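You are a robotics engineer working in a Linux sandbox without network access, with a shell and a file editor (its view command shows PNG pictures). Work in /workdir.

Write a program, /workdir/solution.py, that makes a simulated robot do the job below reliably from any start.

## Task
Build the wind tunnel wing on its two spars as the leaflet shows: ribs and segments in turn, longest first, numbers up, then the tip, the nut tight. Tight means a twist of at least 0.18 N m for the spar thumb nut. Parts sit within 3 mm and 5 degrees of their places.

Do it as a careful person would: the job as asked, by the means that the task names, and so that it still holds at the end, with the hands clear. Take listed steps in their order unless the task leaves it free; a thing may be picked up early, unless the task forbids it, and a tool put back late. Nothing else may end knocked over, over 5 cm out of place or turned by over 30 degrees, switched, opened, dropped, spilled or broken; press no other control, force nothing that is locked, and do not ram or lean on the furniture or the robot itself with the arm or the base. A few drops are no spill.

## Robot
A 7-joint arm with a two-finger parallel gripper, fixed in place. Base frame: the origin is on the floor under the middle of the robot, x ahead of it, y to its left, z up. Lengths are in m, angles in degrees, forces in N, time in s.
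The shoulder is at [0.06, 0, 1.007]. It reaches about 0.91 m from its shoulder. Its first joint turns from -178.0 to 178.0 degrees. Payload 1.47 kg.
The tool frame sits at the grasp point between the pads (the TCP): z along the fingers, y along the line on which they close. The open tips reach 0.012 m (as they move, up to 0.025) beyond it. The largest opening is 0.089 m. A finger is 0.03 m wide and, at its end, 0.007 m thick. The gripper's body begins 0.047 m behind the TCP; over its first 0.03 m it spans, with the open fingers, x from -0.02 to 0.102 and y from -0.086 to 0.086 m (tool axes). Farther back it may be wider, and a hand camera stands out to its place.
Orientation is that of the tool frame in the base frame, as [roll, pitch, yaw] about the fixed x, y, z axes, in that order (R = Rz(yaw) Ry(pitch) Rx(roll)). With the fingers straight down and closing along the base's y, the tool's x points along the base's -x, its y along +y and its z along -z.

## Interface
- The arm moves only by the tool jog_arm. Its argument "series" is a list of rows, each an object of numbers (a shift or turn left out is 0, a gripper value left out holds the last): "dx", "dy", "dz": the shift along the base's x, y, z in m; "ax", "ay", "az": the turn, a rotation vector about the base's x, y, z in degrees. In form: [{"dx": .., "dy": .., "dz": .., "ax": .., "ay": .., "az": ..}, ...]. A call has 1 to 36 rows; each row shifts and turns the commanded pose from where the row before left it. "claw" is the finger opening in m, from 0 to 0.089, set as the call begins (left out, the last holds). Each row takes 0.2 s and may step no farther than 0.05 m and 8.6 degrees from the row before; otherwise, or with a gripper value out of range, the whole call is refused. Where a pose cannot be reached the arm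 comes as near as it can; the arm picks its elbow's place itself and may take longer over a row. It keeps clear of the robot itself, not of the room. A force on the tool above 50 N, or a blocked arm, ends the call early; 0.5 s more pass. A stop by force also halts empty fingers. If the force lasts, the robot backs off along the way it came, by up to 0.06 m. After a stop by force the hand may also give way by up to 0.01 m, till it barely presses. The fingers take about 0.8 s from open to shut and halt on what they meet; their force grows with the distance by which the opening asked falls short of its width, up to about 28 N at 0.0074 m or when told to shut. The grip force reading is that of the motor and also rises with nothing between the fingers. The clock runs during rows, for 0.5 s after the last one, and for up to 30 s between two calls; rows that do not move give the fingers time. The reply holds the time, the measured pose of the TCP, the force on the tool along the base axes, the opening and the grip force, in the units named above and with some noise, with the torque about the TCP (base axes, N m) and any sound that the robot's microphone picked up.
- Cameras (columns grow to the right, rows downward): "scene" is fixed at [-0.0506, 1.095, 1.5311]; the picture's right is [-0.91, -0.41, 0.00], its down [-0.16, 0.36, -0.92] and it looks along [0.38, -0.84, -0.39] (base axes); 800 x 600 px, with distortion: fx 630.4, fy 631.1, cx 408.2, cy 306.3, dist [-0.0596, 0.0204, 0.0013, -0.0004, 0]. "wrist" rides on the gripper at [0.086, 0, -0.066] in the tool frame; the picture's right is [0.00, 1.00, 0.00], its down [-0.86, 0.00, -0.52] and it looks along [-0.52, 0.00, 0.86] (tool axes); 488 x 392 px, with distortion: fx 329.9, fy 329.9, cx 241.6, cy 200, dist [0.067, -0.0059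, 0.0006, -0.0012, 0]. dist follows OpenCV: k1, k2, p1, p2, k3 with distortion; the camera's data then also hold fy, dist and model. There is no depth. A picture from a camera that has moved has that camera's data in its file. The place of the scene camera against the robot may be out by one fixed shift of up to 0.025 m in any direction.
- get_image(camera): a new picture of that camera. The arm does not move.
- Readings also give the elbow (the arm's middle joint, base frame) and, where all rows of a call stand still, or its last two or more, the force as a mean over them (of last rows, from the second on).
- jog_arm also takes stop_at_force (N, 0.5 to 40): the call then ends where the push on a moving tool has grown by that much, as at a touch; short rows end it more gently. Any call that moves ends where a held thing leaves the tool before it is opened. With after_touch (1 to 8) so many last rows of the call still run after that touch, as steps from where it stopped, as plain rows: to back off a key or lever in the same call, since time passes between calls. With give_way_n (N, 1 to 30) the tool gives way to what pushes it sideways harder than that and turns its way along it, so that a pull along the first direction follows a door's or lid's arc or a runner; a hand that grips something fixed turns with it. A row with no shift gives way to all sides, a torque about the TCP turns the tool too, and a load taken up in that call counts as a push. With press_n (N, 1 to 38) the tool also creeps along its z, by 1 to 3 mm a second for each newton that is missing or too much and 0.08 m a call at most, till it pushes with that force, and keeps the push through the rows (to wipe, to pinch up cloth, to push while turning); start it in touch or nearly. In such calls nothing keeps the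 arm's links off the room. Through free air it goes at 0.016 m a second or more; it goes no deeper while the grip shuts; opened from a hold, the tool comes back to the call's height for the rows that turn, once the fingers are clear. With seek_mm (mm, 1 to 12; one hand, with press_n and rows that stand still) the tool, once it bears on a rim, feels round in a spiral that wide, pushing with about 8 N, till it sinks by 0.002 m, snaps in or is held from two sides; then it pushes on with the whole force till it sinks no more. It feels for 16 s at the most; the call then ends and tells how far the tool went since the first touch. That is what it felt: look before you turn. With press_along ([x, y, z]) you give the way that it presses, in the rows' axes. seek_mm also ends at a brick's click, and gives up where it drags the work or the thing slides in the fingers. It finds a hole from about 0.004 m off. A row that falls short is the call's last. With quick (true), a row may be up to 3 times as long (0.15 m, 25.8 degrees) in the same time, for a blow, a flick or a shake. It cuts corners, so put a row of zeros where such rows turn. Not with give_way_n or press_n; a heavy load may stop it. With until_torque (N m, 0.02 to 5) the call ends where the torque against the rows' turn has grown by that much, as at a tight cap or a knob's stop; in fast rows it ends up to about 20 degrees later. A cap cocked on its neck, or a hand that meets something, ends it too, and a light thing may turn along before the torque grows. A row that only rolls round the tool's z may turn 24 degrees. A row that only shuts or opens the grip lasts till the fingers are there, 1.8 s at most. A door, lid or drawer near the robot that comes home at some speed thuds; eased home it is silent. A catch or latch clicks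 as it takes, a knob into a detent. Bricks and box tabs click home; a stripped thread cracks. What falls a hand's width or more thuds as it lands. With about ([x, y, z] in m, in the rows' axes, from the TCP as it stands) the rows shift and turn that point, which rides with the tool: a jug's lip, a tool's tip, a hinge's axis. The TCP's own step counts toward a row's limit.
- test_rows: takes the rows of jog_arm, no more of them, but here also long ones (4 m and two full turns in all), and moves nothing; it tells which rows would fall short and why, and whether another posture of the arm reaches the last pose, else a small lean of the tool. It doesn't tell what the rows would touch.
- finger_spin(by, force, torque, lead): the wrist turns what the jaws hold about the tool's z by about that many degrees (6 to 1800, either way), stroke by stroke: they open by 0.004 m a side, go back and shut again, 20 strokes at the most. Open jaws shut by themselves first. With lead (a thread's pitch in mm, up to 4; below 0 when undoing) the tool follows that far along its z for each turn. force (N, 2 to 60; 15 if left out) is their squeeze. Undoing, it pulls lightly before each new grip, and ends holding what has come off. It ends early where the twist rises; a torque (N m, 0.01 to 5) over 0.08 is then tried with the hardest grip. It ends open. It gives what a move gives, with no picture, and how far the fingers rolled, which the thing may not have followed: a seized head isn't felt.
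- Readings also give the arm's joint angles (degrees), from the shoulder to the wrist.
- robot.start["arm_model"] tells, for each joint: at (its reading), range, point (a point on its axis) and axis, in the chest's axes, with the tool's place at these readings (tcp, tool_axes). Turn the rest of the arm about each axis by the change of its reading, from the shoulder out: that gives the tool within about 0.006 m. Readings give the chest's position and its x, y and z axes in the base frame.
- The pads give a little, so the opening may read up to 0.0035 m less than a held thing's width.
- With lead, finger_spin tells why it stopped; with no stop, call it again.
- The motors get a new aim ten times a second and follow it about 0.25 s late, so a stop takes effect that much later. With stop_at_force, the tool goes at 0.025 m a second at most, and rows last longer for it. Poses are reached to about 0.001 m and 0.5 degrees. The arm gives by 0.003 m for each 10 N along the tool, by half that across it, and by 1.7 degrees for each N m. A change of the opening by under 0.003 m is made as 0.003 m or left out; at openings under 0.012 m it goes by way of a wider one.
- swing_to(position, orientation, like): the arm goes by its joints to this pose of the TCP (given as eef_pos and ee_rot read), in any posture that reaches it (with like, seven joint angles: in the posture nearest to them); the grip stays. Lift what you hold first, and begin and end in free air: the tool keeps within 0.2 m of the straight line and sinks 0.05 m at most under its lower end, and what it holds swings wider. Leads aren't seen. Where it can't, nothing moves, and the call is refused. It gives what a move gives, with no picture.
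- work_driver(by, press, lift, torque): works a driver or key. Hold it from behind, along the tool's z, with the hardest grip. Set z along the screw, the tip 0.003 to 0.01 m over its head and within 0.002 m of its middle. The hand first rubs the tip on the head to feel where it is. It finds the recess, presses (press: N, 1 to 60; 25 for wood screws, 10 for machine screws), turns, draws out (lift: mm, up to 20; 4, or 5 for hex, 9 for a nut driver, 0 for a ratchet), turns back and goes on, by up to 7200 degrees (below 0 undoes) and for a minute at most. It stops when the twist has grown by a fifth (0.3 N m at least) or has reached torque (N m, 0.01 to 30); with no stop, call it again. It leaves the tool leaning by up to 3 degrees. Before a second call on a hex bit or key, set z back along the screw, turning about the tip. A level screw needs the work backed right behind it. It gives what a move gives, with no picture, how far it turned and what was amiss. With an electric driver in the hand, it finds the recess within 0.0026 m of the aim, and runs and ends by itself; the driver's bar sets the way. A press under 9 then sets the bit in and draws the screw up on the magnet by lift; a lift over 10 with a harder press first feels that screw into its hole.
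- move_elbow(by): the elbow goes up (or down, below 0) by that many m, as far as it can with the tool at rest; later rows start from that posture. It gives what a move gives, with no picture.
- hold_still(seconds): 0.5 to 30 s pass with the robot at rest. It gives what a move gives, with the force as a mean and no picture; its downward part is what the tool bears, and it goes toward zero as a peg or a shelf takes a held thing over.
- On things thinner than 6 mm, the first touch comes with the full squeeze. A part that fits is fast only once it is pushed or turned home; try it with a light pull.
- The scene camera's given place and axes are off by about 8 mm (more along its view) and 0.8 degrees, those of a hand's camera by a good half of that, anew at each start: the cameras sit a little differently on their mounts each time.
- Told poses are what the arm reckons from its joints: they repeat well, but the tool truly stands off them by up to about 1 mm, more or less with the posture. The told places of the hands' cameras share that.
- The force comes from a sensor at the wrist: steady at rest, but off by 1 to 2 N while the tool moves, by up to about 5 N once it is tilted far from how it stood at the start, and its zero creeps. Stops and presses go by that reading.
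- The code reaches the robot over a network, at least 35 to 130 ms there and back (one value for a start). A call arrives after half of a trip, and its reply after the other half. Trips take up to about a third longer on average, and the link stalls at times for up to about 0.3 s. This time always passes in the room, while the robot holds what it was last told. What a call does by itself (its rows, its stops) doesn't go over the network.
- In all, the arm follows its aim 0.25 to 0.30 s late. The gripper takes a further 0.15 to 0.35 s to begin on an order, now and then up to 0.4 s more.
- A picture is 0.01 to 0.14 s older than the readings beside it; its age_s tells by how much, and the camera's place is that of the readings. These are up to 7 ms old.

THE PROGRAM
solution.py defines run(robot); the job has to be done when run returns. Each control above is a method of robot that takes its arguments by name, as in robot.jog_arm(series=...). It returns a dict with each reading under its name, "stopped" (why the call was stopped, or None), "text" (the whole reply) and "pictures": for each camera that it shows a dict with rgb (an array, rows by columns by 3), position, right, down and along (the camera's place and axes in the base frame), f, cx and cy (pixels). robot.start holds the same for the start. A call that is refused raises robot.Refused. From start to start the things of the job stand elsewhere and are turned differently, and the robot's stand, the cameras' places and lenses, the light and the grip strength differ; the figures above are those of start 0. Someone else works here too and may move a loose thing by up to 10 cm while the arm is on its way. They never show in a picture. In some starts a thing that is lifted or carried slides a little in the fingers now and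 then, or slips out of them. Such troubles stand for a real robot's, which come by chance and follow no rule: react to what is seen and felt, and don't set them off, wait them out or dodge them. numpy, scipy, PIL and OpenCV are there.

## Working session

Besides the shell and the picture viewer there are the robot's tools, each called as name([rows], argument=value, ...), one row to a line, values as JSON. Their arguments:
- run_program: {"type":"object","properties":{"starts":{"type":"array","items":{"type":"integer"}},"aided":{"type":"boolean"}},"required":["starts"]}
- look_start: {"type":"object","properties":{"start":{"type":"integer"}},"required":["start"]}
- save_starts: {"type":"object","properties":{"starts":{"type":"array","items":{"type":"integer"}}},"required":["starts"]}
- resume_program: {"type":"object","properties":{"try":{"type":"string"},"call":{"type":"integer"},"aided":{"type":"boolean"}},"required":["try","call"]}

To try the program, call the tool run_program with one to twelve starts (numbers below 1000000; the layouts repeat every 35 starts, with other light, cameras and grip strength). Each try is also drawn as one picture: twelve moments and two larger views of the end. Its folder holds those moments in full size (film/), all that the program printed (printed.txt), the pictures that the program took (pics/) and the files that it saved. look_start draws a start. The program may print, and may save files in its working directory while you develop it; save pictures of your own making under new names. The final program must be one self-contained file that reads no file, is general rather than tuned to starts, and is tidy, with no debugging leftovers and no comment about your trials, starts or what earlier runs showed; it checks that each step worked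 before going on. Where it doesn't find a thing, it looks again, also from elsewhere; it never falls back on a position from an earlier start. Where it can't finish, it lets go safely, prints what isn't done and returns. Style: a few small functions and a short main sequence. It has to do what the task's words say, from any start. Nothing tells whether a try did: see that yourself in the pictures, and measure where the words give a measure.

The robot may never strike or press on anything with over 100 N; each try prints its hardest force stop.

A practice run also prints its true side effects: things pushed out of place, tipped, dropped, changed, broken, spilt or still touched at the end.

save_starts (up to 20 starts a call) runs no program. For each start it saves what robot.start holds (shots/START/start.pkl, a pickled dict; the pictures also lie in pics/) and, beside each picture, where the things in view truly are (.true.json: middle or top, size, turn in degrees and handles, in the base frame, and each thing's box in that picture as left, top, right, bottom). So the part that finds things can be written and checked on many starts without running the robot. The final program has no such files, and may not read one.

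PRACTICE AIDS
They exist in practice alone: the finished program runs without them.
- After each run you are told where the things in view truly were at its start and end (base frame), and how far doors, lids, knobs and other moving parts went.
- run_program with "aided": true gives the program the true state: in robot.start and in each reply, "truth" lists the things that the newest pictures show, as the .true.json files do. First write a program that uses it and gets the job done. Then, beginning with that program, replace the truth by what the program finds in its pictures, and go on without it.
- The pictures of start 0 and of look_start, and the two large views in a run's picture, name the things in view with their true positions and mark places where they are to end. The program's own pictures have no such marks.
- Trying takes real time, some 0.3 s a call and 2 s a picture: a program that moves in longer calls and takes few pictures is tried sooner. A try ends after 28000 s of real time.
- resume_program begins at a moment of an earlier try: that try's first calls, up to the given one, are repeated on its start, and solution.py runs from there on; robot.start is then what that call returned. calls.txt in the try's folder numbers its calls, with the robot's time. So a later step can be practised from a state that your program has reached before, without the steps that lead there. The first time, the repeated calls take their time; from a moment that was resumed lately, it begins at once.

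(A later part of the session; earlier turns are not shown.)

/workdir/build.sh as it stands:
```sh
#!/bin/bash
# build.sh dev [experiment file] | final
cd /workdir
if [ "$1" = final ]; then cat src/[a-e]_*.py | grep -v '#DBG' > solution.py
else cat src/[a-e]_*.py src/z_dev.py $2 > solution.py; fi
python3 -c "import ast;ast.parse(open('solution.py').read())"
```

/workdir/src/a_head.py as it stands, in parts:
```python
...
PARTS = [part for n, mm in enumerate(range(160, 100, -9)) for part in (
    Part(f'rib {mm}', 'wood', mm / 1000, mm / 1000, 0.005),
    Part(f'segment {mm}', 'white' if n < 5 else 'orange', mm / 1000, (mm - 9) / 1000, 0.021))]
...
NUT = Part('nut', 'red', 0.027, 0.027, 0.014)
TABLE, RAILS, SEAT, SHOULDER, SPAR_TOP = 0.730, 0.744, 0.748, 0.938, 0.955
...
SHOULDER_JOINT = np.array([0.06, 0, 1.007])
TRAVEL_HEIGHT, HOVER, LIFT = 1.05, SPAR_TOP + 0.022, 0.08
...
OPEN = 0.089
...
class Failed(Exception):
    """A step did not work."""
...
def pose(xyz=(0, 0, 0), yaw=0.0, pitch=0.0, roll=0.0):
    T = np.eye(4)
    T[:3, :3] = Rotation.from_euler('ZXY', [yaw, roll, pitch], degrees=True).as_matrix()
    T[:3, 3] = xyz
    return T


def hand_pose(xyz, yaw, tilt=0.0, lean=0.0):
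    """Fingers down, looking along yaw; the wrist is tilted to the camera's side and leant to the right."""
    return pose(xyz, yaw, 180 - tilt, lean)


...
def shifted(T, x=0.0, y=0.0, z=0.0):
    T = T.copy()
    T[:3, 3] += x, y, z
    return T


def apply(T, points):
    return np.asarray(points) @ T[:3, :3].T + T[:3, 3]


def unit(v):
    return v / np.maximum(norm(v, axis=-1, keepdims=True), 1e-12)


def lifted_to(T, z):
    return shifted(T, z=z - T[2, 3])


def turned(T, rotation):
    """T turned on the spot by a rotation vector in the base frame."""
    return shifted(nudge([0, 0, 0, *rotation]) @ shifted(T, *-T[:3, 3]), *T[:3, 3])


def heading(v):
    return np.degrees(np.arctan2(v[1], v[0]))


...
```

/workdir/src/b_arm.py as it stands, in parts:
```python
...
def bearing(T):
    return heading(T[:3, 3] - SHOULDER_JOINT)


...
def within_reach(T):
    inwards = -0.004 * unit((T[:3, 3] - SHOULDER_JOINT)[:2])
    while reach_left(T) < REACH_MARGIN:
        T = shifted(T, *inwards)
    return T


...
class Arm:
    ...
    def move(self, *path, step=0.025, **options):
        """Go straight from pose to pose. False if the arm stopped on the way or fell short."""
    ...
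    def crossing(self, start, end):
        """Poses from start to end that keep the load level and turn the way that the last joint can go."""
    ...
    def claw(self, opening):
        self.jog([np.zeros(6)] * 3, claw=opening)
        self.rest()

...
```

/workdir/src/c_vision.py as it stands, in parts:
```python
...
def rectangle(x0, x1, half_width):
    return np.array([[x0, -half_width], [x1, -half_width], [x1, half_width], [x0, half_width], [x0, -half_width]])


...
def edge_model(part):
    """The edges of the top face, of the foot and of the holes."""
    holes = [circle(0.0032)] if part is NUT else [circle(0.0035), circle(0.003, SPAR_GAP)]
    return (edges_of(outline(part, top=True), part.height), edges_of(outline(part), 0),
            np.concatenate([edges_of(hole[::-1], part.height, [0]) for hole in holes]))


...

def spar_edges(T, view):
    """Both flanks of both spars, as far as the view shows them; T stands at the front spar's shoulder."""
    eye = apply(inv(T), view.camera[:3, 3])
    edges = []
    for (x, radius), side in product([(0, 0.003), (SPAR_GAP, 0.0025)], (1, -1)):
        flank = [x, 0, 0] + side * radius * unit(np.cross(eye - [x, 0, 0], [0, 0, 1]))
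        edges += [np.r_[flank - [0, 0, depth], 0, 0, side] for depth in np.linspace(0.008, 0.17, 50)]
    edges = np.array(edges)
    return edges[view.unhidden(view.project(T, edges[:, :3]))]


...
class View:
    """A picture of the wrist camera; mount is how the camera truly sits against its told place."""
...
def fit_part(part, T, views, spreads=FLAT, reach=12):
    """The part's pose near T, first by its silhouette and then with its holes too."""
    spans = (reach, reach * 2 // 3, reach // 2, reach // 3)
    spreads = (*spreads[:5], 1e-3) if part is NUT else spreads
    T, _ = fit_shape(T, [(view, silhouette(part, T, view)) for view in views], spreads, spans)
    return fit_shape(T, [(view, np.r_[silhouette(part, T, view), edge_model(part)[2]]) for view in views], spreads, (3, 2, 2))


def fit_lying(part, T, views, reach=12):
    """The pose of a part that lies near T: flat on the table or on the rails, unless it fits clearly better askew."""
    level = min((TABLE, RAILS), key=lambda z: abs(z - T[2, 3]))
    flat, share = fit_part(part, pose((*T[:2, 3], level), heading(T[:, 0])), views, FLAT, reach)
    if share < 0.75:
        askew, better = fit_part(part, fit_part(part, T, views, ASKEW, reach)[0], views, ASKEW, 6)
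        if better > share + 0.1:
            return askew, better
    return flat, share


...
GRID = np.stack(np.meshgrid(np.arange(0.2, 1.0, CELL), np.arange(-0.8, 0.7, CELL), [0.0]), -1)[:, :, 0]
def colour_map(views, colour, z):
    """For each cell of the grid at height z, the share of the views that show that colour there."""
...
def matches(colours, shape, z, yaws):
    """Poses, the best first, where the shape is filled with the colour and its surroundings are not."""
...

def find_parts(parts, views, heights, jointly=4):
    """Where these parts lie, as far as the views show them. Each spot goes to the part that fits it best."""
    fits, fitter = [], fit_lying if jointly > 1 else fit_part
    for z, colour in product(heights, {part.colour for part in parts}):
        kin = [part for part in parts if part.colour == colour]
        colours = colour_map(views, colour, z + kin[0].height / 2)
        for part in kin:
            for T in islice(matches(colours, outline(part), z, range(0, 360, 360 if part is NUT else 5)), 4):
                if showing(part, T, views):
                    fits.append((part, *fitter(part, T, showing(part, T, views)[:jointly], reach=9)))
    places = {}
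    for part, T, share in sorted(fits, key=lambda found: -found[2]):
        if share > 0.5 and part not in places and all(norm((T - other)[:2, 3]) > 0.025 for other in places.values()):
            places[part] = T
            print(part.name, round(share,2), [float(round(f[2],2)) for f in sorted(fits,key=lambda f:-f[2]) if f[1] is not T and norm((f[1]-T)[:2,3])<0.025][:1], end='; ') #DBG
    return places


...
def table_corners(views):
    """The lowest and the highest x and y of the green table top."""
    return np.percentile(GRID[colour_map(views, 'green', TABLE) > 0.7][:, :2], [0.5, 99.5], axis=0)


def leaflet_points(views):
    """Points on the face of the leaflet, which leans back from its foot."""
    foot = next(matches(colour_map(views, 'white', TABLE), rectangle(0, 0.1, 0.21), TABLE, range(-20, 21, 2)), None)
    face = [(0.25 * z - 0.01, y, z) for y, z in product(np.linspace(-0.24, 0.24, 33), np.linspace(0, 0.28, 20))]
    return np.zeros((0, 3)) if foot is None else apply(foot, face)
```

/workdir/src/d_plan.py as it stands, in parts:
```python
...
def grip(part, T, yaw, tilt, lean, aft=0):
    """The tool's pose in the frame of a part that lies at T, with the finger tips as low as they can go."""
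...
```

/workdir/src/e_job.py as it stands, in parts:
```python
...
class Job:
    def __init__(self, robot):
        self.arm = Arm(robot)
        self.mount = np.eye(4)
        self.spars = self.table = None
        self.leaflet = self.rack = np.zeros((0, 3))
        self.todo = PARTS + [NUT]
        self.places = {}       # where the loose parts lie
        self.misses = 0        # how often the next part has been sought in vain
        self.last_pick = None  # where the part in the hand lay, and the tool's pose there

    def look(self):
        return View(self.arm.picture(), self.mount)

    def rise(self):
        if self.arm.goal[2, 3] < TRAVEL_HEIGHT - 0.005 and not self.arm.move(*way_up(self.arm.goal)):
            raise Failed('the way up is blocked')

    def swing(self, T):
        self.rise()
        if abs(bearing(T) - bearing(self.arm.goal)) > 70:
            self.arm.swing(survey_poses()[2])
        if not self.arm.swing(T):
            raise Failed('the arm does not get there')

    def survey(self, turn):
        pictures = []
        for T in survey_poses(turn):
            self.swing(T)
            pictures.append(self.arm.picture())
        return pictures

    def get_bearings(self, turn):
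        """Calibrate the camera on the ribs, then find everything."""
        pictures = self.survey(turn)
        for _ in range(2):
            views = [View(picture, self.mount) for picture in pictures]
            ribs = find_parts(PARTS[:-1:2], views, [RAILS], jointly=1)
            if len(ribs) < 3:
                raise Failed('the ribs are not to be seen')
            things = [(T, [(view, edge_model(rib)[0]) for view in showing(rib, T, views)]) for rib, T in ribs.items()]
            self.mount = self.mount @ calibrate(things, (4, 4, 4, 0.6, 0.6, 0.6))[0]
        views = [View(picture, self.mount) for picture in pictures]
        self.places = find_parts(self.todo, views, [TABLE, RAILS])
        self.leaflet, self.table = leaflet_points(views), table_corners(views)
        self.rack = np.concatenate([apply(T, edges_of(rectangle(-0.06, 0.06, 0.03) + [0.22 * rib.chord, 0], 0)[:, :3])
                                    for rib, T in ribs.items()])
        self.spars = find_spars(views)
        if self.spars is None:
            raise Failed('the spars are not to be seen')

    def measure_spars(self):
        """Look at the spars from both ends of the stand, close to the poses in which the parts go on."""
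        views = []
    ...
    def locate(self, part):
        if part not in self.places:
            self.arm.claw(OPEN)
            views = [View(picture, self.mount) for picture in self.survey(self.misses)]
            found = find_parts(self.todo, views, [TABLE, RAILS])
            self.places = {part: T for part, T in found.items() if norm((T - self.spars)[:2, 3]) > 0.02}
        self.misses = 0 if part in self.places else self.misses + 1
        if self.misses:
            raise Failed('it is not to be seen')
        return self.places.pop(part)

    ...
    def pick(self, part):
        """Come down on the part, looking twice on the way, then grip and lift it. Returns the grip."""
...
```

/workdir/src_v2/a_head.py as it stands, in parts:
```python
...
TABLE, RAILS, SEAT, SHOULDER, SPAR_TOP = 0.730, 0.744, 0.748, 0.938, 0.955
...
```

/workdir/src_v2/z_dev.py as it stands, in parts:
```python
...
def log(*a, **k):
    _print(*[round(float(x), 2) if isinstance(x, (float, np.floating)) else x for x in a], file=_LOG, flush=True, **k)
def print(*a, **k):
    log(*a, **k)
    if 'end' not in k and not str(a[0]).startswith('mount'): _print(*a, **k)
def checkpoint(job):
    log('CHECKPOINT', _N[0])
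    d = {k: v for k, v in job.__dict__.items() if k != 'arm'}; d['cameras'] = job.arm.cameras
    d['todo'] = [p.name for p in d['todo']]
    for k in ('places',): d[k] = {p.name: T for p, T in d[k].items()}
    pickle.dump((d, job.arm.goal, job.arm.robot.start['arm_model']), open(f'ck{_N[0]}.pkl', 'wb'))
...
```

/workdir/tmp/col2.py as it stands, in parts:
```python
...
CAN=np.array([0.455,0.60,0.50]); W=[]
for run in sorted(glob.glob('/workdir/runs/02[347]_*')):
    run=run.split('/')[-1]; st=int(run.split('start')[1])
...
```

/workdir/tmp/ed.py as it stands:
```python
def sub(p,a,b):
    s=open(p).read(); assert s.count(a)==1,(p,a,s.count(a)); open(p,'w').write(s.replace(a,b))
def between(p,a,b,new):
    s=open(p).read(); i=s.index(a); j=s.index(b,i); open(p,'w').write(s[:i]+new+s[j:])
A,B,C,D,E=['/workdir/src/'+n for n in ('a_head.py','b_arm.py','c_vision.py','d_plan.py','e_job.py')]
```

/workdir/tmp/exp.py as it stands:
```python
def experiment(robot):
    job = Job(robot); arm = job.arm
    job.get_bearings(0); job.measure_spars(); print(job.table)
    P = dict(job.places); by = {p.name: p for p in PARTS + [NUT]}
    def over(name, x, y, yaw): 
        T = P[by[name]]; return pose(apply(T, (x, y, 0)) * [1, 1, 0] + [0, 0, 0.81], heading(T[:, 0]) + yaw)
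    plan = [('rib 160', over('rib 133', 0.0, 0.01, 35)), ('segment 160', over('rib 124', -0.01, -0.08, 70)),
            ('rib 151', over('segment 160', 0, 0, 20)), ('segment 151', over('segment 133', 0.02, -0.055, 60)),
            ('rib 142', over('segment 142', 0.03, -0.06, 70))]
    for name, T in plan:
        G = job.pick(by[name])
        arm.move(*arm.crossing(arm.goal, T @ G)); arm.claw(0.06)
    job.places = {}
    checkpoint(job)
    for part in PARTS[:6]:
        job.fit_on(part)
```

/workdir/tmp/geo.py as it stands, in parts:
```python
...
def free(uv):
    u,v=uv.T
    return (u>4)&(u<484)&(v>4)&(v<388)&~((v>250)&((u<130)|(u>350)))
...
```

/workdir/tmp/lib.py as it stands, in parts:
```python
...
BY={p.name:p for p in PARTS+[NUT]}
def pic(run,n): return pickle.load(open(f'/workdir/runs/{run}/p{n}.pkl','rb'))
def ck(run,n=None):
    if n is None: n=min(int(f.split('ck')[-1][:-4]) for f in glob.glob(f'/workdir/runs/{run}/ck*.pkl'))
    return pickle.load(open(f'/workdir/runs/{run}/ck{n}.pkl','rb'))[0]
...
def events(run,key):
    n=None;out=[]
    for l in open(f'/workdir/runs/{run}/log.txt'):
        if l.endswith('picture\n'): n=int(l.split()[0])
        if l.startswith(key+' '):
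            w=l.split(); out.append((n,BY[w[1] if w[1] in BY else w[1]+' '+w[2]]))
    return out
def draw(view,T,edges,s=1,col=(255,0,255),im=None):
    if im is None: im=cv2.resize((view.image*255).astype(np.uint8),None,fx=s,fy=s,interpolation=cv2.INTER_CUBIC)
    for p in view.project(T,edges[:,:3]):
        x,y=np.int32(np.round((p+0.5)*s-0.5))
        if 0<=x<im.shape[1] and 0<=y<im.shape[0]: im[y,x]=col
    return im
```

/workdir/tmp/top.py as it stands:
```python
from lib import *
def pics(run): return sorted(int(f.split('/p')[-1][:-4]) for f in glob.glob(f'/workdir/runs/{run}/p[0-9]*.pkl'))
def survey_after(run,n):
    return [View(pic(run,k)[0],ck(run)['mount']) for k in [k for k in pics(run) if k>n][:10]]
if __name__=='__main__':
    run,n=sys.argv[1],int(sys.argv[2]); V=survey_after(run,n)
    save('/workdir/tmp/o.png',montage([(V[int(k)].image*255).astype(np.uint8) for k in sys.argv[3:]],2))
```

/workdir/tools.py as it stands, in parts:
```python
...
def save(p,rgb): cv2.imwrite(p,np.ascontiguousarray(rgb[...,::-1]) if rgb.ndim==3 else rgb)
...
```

View /workdir/tmp/o.png

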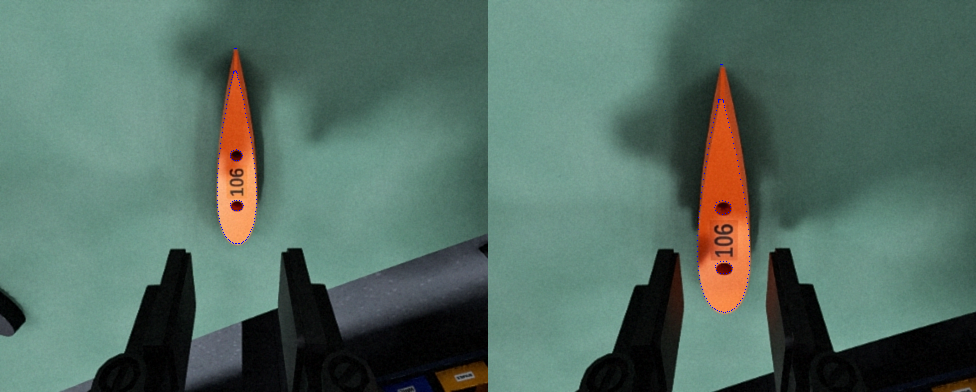

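```bash
cd /workdir/tmp && cat > sil.py <<'E'
from top import *
import lib
def variant(lo,hi,ft):
    def silhouette(part, T, view):
        top, foot, _ = edge_model(part)
        eye = apply(inv(T), view.camera[:3, 3])
        facing = np.sum(unit(np.cross(foot[:, 3:], (top - foot)[:, :3])) * unit(eye - foot[:, :3]), 1)
        return np.r_[top[(facing < lo)|(facing>hi)], foot[facing > ft]]
    return silhouette
VAR={'old':(9,9,.15),'outer':(.05,9,.05),'outer.02':(.02,9,.02),'both.2':(.05,.2,.05),'both.15':(.03,.15,.03)}
res={}
for run in sorted(glob.glob('/workdir/runs/02[347]_*')):
    run=run.split('/')[-1]
    if '141' in run: continue
    mount=ck(run)['mount']
    L=[l for l in open(f'/workdir/runs/{run}/log.txt') if l.startswith('seen')]
    for (n,p),l in zip(events(run,'seen'),L):
        if p.colour=='wood' or (p.colour=='white' and p.name!='segment 133' and p.name!='segment 160'): continue
        w=l[l.index('[')+1:].replace(']',' ').split(); 
        if float(w[4])<0.45: continue
        T=pose((float(w[0])+0.001,float(w[1])-0.001,TABLE),float(w[3])); v=View(pic(run,n)[0],mount)
        for k,a in VAR.items():
            lib.silhouette=variant(*a); F,s=fit_part(p,T,[v]); res.setdefault((p.colour,k),[]).append(s)
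for k,a in res.items(): print(k,len(a),np.percentile(a,[0,5,20,50]).round(2))
E
python3 sil.py | sort
```

```text
('black', 'both.15') 18 [0.66 0.67 0.71 0.8 ]
('black', 'both.2') 18 [0.63 0.65 0.7  0.8 ]
('black', 'old') 18 [0.53 0.64 0.68 0.78]
('black', 'outer') 18 [0.64 0.65 0.72 0.82]
('black', 'outer.02') 18 [0.64 0.65 0.73 0.82]
('orange', 'both.15') 45 [0.47 0.84 0.88 0.92]
('orange', 'both.2') 45 [0.48 0.85 0.87 0.93]
('orange', 'old') 45 [0.45 0.82 0.86 0.91]
('orange', 'outer') 45 [0.48 0.86 0.88 0.93]
('orange', 'outer.02') 45 [0.48 0.84 0.89 0.92]
('red', 'both.15') 15 [0.56 0.58 0.67 0.69]
('red', 'both.2') 15 [0.55 0.59 0.67 0.72]
('red', 'old') 15 [0.55 0.56 0.66 0.69]
('red', 'outer') 15 [0.66 0.69 0.72 0.77]
('red', 'outer.02') 15 [0.69 0.69 0.72 0.77]
('white', 'both.15') 60 [0.75 0.81 0.85 0.9 ]
('white', 'both.2') 60 [0.7  0.8  0.83 0.88]
('white', 'old') 60 [0.48 0.5  0.81 0.88]
('white', 'outer') 60 [0.7  0.81 0.84 0.89]
('white', 'outer.02') 60 [0.8  0.82 0.86 0.91]
```

```bash
cd /workdir/tmp && python3 - <<'E'
from ed import *
between(C,"def silhouette(","def spar_edges(",'''def silhouette(part, T, view):
    """The edges between a face that the camera sees and one that it does not. A rib's dark walls hide its foot."""
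    top, foot, _ = edge_model(part)
    eye = apply(inv(T), view.camera[:3, 3])
    wall = np.sum(unit(np.cross(foot[:, 3:], (top - foot)[:, :3])) * unit(eye - foot[:, :3]), 1) > 0.02
    return top if part.colour == 'wood' else np.r_[top[wall != (eye[2] > part.height)], foot[wall != (eye[2] < 0)]]


''')
E
cat > v2.py <<'E'
from top import *
run='027_start162'; ev=[n for n,p in events(run,'seen') if p.name=='segment 106']
p=BY['segment 106']; T=ck(run)['places'][p.name]; ims=[]
v=View(pic(run,ev[1])[0],ck(run)['mount']); F,s=fit_part(p,T,[v]); print((F-T)[:3,3],s)
F2,s=fit_part(p,T,[v],(10,10,3,1e-3,1e-3,10)); print((F2-T)[:3,3],s)
im=draw(v,F,np.r_[silhouette(p,F,v),edge_model(p)[2]],3,(0,0,255))
save('o.png',np.hstack([im[170:570,560:850],im[560:960,560:850]]))
E
python3 v2.py
```

```text
[-0.0008  0.0002 -0.    ] 0.9469797868713103
[-0.0007  0.0001  0.0002] 0.9521423987079132
```

View /workdir/tmp/o.png

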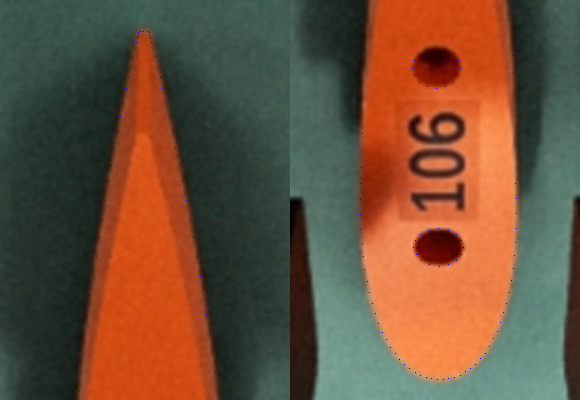

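```bash
cd /workdir/tmp && python3 - <<'E'
from ed import *
sub(C,"def find_parts(parts, views, heights, jointly=4):","def find_parts(parts, views, heights, area=1, jointly=4):")
sub(C,"colours = colour_map(views, colour, z + kin[0].height / 2)","colours = colour_map(views, colour, z + kin[0].height / 2) * area")
sub(C,"if better > share + 0.1:","if better > max(share + 0.1, 0.7):")
between(C,"def leaflet_points(","\0" if False else "    return np.zeros((0, 3)) if foot is None",'''def find_leaflet(views):
    """Points on the face of the leaflet, which leans back from its foot, and the cells of the grid that it leaves free."""
    foot = next(matches(colour_map(views, 'white', TABLE), rectangle(0, 0.1, 0.21), TABLE, range(-20, 21, 2)), pose((2, 0, 0)))
    face = [(0.25 * z - 0.01, y, z) for y, z in product(np.linspace(-0.24, 0.24, 33), np.linspace(0, 0.28, 20))]
    cells = apply(inv(foot), GRID)
''')
sub(C,"    return np.zeros((0, 3)) if foot is None else apply(foot, face)","    return apply(foot, face), (cells[..., 0] < 0.005) | (abs(cells[..., 1]) > 0.23)")
sub(E,"""        self.places = find_parts(self.todo, views, [TABLE, RAILS])
        self.leaflet, self.table = leaflet_points(views), table_corners(views)
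""","""        (self.leaflet, self.area), self.table = find_leaflet(views), table_corners(views)
""")
sub(E,"""            raise Failed('the spars are not to be seen')
""","""            raise Failed('the spars are not to be seen')
        self.area &= norm((GRID - self.spars[:3, 3])[..., :2], axis=2) > 0.025
        self.places = find_parts(self.todo, views, [TABLE, RAILS], self.area)
""")
sub(E,"""            found = find_parts(self.todo, views, [TABLE, RAILS])
            self.places = {part: T for part, T in found.items() if norm((T - self.spars)[:2, 3]) > 0.02}
""","""            self.places = find_parts(self.todo, views, [TABLE, RAILS], self.area)
""")
sub(E,"self.spars = self.table = None","self.spars = self.table = self.area = None")
E
cat > exp.py <<'E'
def experiment(robot):
    job = Job(robot); arm = job.arm
    job.get_bearings(0); job.measure_spars()
    by = {p.name: p for p in PARTS + [NUT]}
    checkpoint(job)
    for name, xy, yaw in (('segment 160', (0.68, 0.26), -70), ('segment 115', (0.66, 0.38), 110), ('nut', (0.59, 0.22), 0)):
        part = by[name]
        if part is NUT:
            job.choose_grip = lambda part, T: pose(yaw=bearing(T) - heading(T[:, 0])) @ grip(NUT, T, 180, 15, 0)
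        G = job.pick(part)
        T = pose((*xy, 0.85), yaw) @ G
        if part is NUT: T = hand_pose((*xy, 0.85), 200, 15)
        job.rise(); arm.move(*arm.crossing(arm.goal, lifted_to(T, TRAVEL_HEIGHT)), T)
        axis = np.cross([0, 0, -1], unit(np.r_[(T[:3, 3] - SHOULDER_JOINT)[:2], 0]))
        if part is not NUT: axis = pose(yaw=yaw)[:3, 0] * np.sign(pose(yaw=yaw)[:3, 0] @ axis)
        L = turned(T, 78 * axis)
        print(name, arm.move(L), arm.move(lifted_to(L, 0.745), stop_at_force=3, step=0.01), arm.pose[2, 3])
        arm.claw(0.05)
        arm.move(arm.goal @ pose((0, 0, -0.06)), shifted(L, z=0.05), shifted(T, z=0.05))
    job.places = {}
    arm.claw(OPEN)
    checkpoint(job)
    job.survey(0)
    for xy in ((0.68, 0.26), (0.66, 0.38), (0.59, 0.22)):
        for yaw in (180, 100):
            job.swing(within_reach(hand_pose((*xy, TRAVEL_HEIGHT), yaw + 20, -10)))
            arm.move(within_reach(hand_pose((*xy, 0.85), yaw + 20, -10))); job.look()
    job.rise()
    checkpoint(job)
E
cd ..; ./build.sh dev tmp/exp.py
```

```text
(no output)
```

run_program(starts=[29])

```text
start 29: the program ran to its end; ended at 223 s after 111 calls; force stops 0; side effects: none; picture: runs/028_start29/film.png
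truly, at the start (base frame, m): first wing rib middle [0.42, 0.327, 0.746], turned 0.0 degrees; first wing segment middle [0.465, -0.106, 0.74], turned -17.0 degrees; second wing rib middle [0.42, 0.445, 0.746], turned 0.0 degrees; second wing segment middle [0.426, -0.322, 0.741], turned -7.0 degrees; third wing rib middle [0.421, 0.15, 0.746], turned 0.0 degrees; third wing segment middle [0.396, -0.188, 0.74], turned -3.0 degrees; fourth wing rib middle [0.421, 0.268, 0.746], turned 0.0 degrees; fourth wing segment middle [0.397, -0.385, 0.74], turned -1.0 degrees; fifth wing rib middle [0.421, 0.091, 0.746], turned 0.0 degrees; fifth wing segment middle [0.475, -0.001, 0.74], turned -154.0 degrees; sixth wing rib middle [0.421, 0.209, 0.746], turned 0.0 degrees; sixth wing segment middle [0.439, -0.255, 0.74], turned -6.0 degrees; seventh wing rib middle [0.42, 0.386, 0.746], turned 0.0 degrees; seventh wing segment middle [0.584, -0.298, 0.74], turned 106.0 degrees; wing tip middle [0.632, -0.117, 0.736], turned -114.0 degrees; spar thumb nut middle [0.352, -0.109, 0.737], turned 172.0 degrees
truly, at the end (base frame, m): first wing rib middle [0.421, 0.327, 0.746], turned 0.0 degrees; first wing segment middle [0.729, 0.363, 0.74], turned -77.0 degrees; second wing rib middle [0.421, 0.445, 0.746], turned 0.0 degrees; second wing segment middle [0.426, -0.322, 0.741], turned -7.0 degrees; third wing rib middle [0.427, 0.152, 0.746], turned 0.0 degrees; third wing segment middle [0.396, -0.188, 0.74], turned -3.0 degrees; fourth wing rib middle [0.418, 0.266, 0.746], turned 0.0 degrees; fourth wing segment middle [0.397, -0.385, 0.74], turned -1.0 degrees; fifth wing rib middle [0.422, 0.091, 0.746], turned 0.0 degrees; fifth wing segment middle [0.475, -0.001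, 0.74], turned -154.0 degrees; sixth wing rib middle [0.422, 0.209, 0.746], turned 0.0 degrees; sixth wing segment middle [0.518, 0.403, 0.74], turned 91.0 degrees; seventh wing rib middle [0.421, 0.386, 0.746], turned 2.0 degrees; seventh wing segment middle [0.584, -0.298, 0.74], turned 106.0 degrees; wing tip middle [0.632, -0.117, 0.736], turned -114.0 degrees; spar thumb nut middle [0.604, 0.227, 0.742], turned -69.0 degrees
segment 160 True False 0.8323
segment 115 True False 0.8186
nut True False 0.7553
Traceback (most recent call last):
  File "solution.py", line 947, in run
    (globals().get('experiment') or _run)(Spy(robot))
    ~~~~~~~~~~~~~~~~~~~~~~~~~~~~~~~~~~~~~^^^^^^^^^^^^
  File "solution.py", line 971, in experiment
    checkpoint(job)
    ~~~~~~~~~~^^^^^
  File "solution.py", line 923, in checkpoint
    pickle.dump((d, job.arm.goal, job.arm.robot.start['arm_model']), open(f'ck{_N[0]}.pkl', 'wb'))
    ~~~~~~~~~~~^^^^^^^^^^^^^^^^^^^^^^^^^^^^^^^^^^^^^^^^^^^^^^^^^^^^^^^^^^^^^^^^^^^^^^^^^^^^^^^^^^^
AttributeError: Can't get local object 'experiment.<locals>.<lambda>'
```

```bash
cd /workdir && cat build.sh && wc -l src/*.py && cat src/a_head.py src/b_arm.py
```

```text
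#!/bin/bash
# build.sh dev [experiment file] | final
cd /workdir
if [ "$1" = final ]; then cat src/[a-e]_*.py | grep -v '#DBG' > solution.py
else cat src/[a-e]_*.py src/z_dev.py $2 > solution.py; fi
python3 -c "import ast;ast.parse(open('solution.py').read())"
   91 src/a_head.py
  135 src/b_arm.py
  284 src/c_vision.py
   67 src/d_plan.py
  330 src/e_job.py
   42 src/z_dev.py
  949 total
"""Build the wind tunnel wing: thread ribs, segments and the tip onto two spars, then tighten the thumb nut.

Poses are 4 x 4 matrices in the base frame. A part's own frame lies under its front hole, x towards the tail, z up.
"""
from collections import namedtuple
from functools import cached_property, lru_cache
from itertools import islice, product, takewhile

import cv2
import numpy as np
from numpy.linalg import inv, norm
from scipy.ndimage import gaussian_filter1d
from scipy.optimize import least_squares
from scipy.spatial import KDTree
from scipy.spatial.transform import Rotation

Part = namedtuple('Part', 'name colour chord top_chord height')
PARTS = [part for n, mm in enumerate(range(160, 100, -9)) for part in (
    Part(f'rib {mm}', 'wood', mm / 1000, mm / 1000, 0.005),
    Part(f'segment {mm}', 'white' if n < 5 else 'orange', mm / 1000, (mm - 9) / 1000, 0.021))]
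PARTS.append(Part('tip', 'black', 0.097, 0.091, 0.012))
NUT = Part('nut', 'red', 0.027, 0.027, 0.014)

TABLE, RAILS, SEAT, SHOULDER, SPAR_TOP = 0.730, 0.744, 0.748, 0.938, 0.955
SPAR_GAP = 0.030
TABLE_COLOUR = np.array([0.446, 0.6, 0.52])
SHOULDER_JOINT = np.array([0.06, 0, 1.007])
TRAVEL_HEIGHT, HOVER, LIFT = 1.05, SPAR_TOP + 0.022, 0.08
THREAD_PITCH, STROKE, TIGHT = 0.001, 45, 0.26
REACH_MARGIN = 0.006
OPEN = 0.089
ATTEMPTS = 8
FLAT, ASKEW = (10, 10, 1e-3, 1e-3, 1e-3, 10), (10, 10, 8, 8, 8, 10)    # how far a pose may be off, in mm and degrees


class Failed(Exception):
    """A step did not work."""


# ---------------------------------------------------------------- geometry

def pose(xyz=(0, 0, 0), yaw=0.0, pitch=0.0, roll=0.0):
    T = np.eye(4)
    T[:3, :3] = Rotation.from_euler('ZXY', [yaw, roll, pitch], degrees=True).as_matrix()
    T[:3, 3] = xyz
    return T


def hand_pose(xyz, yaw, tilt=0.0, lean=0.0):
    """Fingers down, looking along yaw; the wrist is tilted to the camera's side and leant to the right."""
    return pose(xyz, yaw, 180 - tilt, lean)


def nudge(x):
    """The pose of a shift in mm and a rotation vector in degrees."""
    T = np.eye(4)
    T[:3, :3] = cv2.Rodrigues(np.radians(np.array(x[3:6], float)))[0]
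    T[:3, 3] = np.asarray(x[:3]) / 1000
    return T


def shifted(T, x=0.0, y=0.0, z=0.0):
    T = T.copy()
    T[:3, 3] += x, y, z
    return T


def apply(T, points):
    return np.asarray(points) @ T[:3, :3].T + T[:3, 3]


def unit(v):
    return v / np.maximum(norm(v, axis=-1, keepdims=True), 1e-12)


def lifted_to(T, z):
    return shifted(T, z=z - T[2, 3])


def turned(T, rotation):
    """T turned on the spot by a rotation vector in the base frame."""
    return shifted(nudge([0, 0, 0, *rotation]) @ shifted(T, *-T[:3, 3]), *T[:3, 3])


def heading(v):
    return np.degrees(np.arctan2(v[1], v[0]))


def turn_between(A, B):
    return Rotation.from_matrix(B[:3, :3] @ A[:3, :3].T).as_rotvec(degrees=True)


# ---------------------------------------------------------------- the arm

def camera_pose(picture):
    return np.r_[np.transpose([picture[key] for key in ('right', 'down', 'along', 'position')]), [[0, 0, 0, 1]]]


def bearing(T):
    return heading(T[:3, 3] - SHOULDER_JOINT)


def wrist_roll(T):
    """About where the last joint stands with the tool at T."""
    return (bearing(T) - heading(T[:, 0]) + 180) % 360 - 180


def reach_left(T):
    """How much farther the arm could stretch with the tool at T."""
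    v = T[:3, 3] - SHOULDER_JOINT
    axial = v @ T[:3, 2]
    return 0.6487 - np.hypot(np.sqrt(v @ v - axial ** 2) - 0.076, 0.247 - axial)


def within_reach(T):
    inwards = -0.004 * unit((T[:3, 3] - SHOULDER_JOINT)[:2])
    while reach_left(T) < REACH_MARGIN:
        T = shifted(T, *inwards)
    return T


def way_up(T):
    """Poses from T up to the travel height, as straight as the reach allows."""
    heights = np.linspace(T[2, 3] + LIFT, TRAVEL_HEIGHT, 5) if T[2, 3] + LIFT < TRAVEL_HEIGHT else [TRAVEL_HEIGHT]
    return [within_reach(lifted_to(T, z)) for z in heights]


class Arm:
    def __init__(self, robot):
        self.robot = robot
        self.reply = robot.start
        self.goal = self.pose
        self.owed = np.zeros(6)    # what the rounding of the rows has left over
        self.cameras = []          # the camera's told place in the tool frame, from each picture

    @property
    def pose(self):
        T = pose(self.reply['eef_pos'])
        T[:3, :3] = Rotation.from_euler('xyz', self.reply['ee_rot'], degrees=True).as_matrix()
        return T

    def forward(self, angles):
        model = self.robot.start['arm_model']
        T = pose(model['tcp'])
        T[:3, :3] = np.transpose(model['tool_axes'])
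        for axis, point, angle in list(zip(model['axis'], model['point'], angles - model['at']))[::-1]:
            T = shifted(nudge([0, 0, 0, *np.multiply(axis, angle)]) @ shifted(T, *np.negative(point)), *point)
        return shifted(T, *self.robot.start['chest position'])

    def posture(self, T):
        """Joint angles for T with the elbow up and every joint clear of its limits."""
        def misses(angles):
            reached = self.forward(angles)
            return np.r_[1000 * (reached - T)[:3, 3], 5 * turn_between(T, reached), 0.01 * angles[2]]

        low, high = np.transpose(self.robot.start['arm_model']['range'])
        guess = [bearing(T), 30, 0, 80, 0, 70, np.clip(wrist_roll(T), -160, 160)]
        return least_squares(misses, guess, bounds=(low + 4, high - 4)).x

    def swing(self, T):
        """Take the empty hand to T, by the joints if possible; both ends have to be high over the table."""
        try:
            self.reply = self.robot.swing_to(
                position=T[:3, 3].tolist(), like=self.posture(T).tolist(),
                orientation=Rotation.from_matrix(T[:3, :3]).as_euler('xyz', degrees=True).tolist())
        except self.robot.Refused:
            return self.move(*self.crossing(self.goal, T))
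        return self.arrived(T)

    def jog(self, steps, **options):
        wanted = self.owed + np.cumsum(steps, 0)
        rounded = np.c_[wanted[:, :3].round(4), wanted[:, 3:].round(2)]
        self.owed = (wanted - rounded)[-1]
        rows = [dict(zip(('dx', 'dy', 'dz', 'ax', 'ay', 'az'), row)) for row in np.diff(rounded, axis=0, prepend=0).tolist()]
        self.reply = self.robot.jog_arm(series=rows, **options)

    def arrived(self, T):
        """Whether the move to T was completed. Keeps track of the commanded pose either way."""
        stopped = self.reply['stopped'] or ''
        there = not stopped and not any('out of reach' in key for key in self.reply)
        if "on the row's line" in stopped:
            shift = (T - self.goal)[:3, 3]
            done = (self.pose - self.goal)[:3, 3] @ shift / max(shift @ shift, 1e-8)
            self.goal = turned(shifted(self.goal, *done * shift), np.clip(done, 0, 1) * turn_between(self.goal, T))
        else:
            self.goal = T if there else self.pose
        return there

    def move(self, *path, step=0.025, **options):
        """Go straight from pose to pose. False if the arm stopped on the way or fell short."""
        steps = []
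        for A, B in zip((self.goal, *path), path):
            shift, turn = (B - A)[:3, 3], turn_between(A, B)
            n = int(max(norm(shift) / step, norm(turn) / 8)) + 1
            steps += [np.r_[shift, turn] / n] * n
        for first in range(0, len(steps), 36):
            self.jog(steps[first:first + 36], **options)
            if not self.arrived(path[-1]):
                return False
        return True

    def crossing(self, start, end):
        """Poses from start to end that keep the load level and turn the way that the last joint can go."""
        roll = wrist_roll(start)
        roll += 360 * round((self.reply['joint angles'][6] - roll) / 360)
        turn = bearing(end) - bearing(start) - wrist_roll(end) + roll
        rest = turn_between(turned(start, [0, 0, turn]), end)
        shift = (end - start)[:3, 3]
        n = int(max(abs(turn) / 7.5, norm(shift) / 0.02)) + 1
        return [within_reach(turned(turned(shifted(start, *s * shift), [0, 0, s * turn]), s * rest))
                for s in np.arange(1, n + 1) / n]

    def claw(self, opening):
        self.jog([np.zeros(6)] * 3, claw=opening)
        self.rest()

    def rest(self):
        """Let the arm settle. Returns the force on the tool and the twist about the vertical."""
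        self.reply = self.robot.hold_still(seconds=0.5)
        return np.array(self.reply['contact_force']), self.reply['wrist_torque'][2]

    def picture(self):
        self.rest()
        picture = self.robot.get_image(camera='wrist')['pictures']['wrist']
        self.cameras.append(inv(self.pose) @ camera_pose(picture))
        return picture
```

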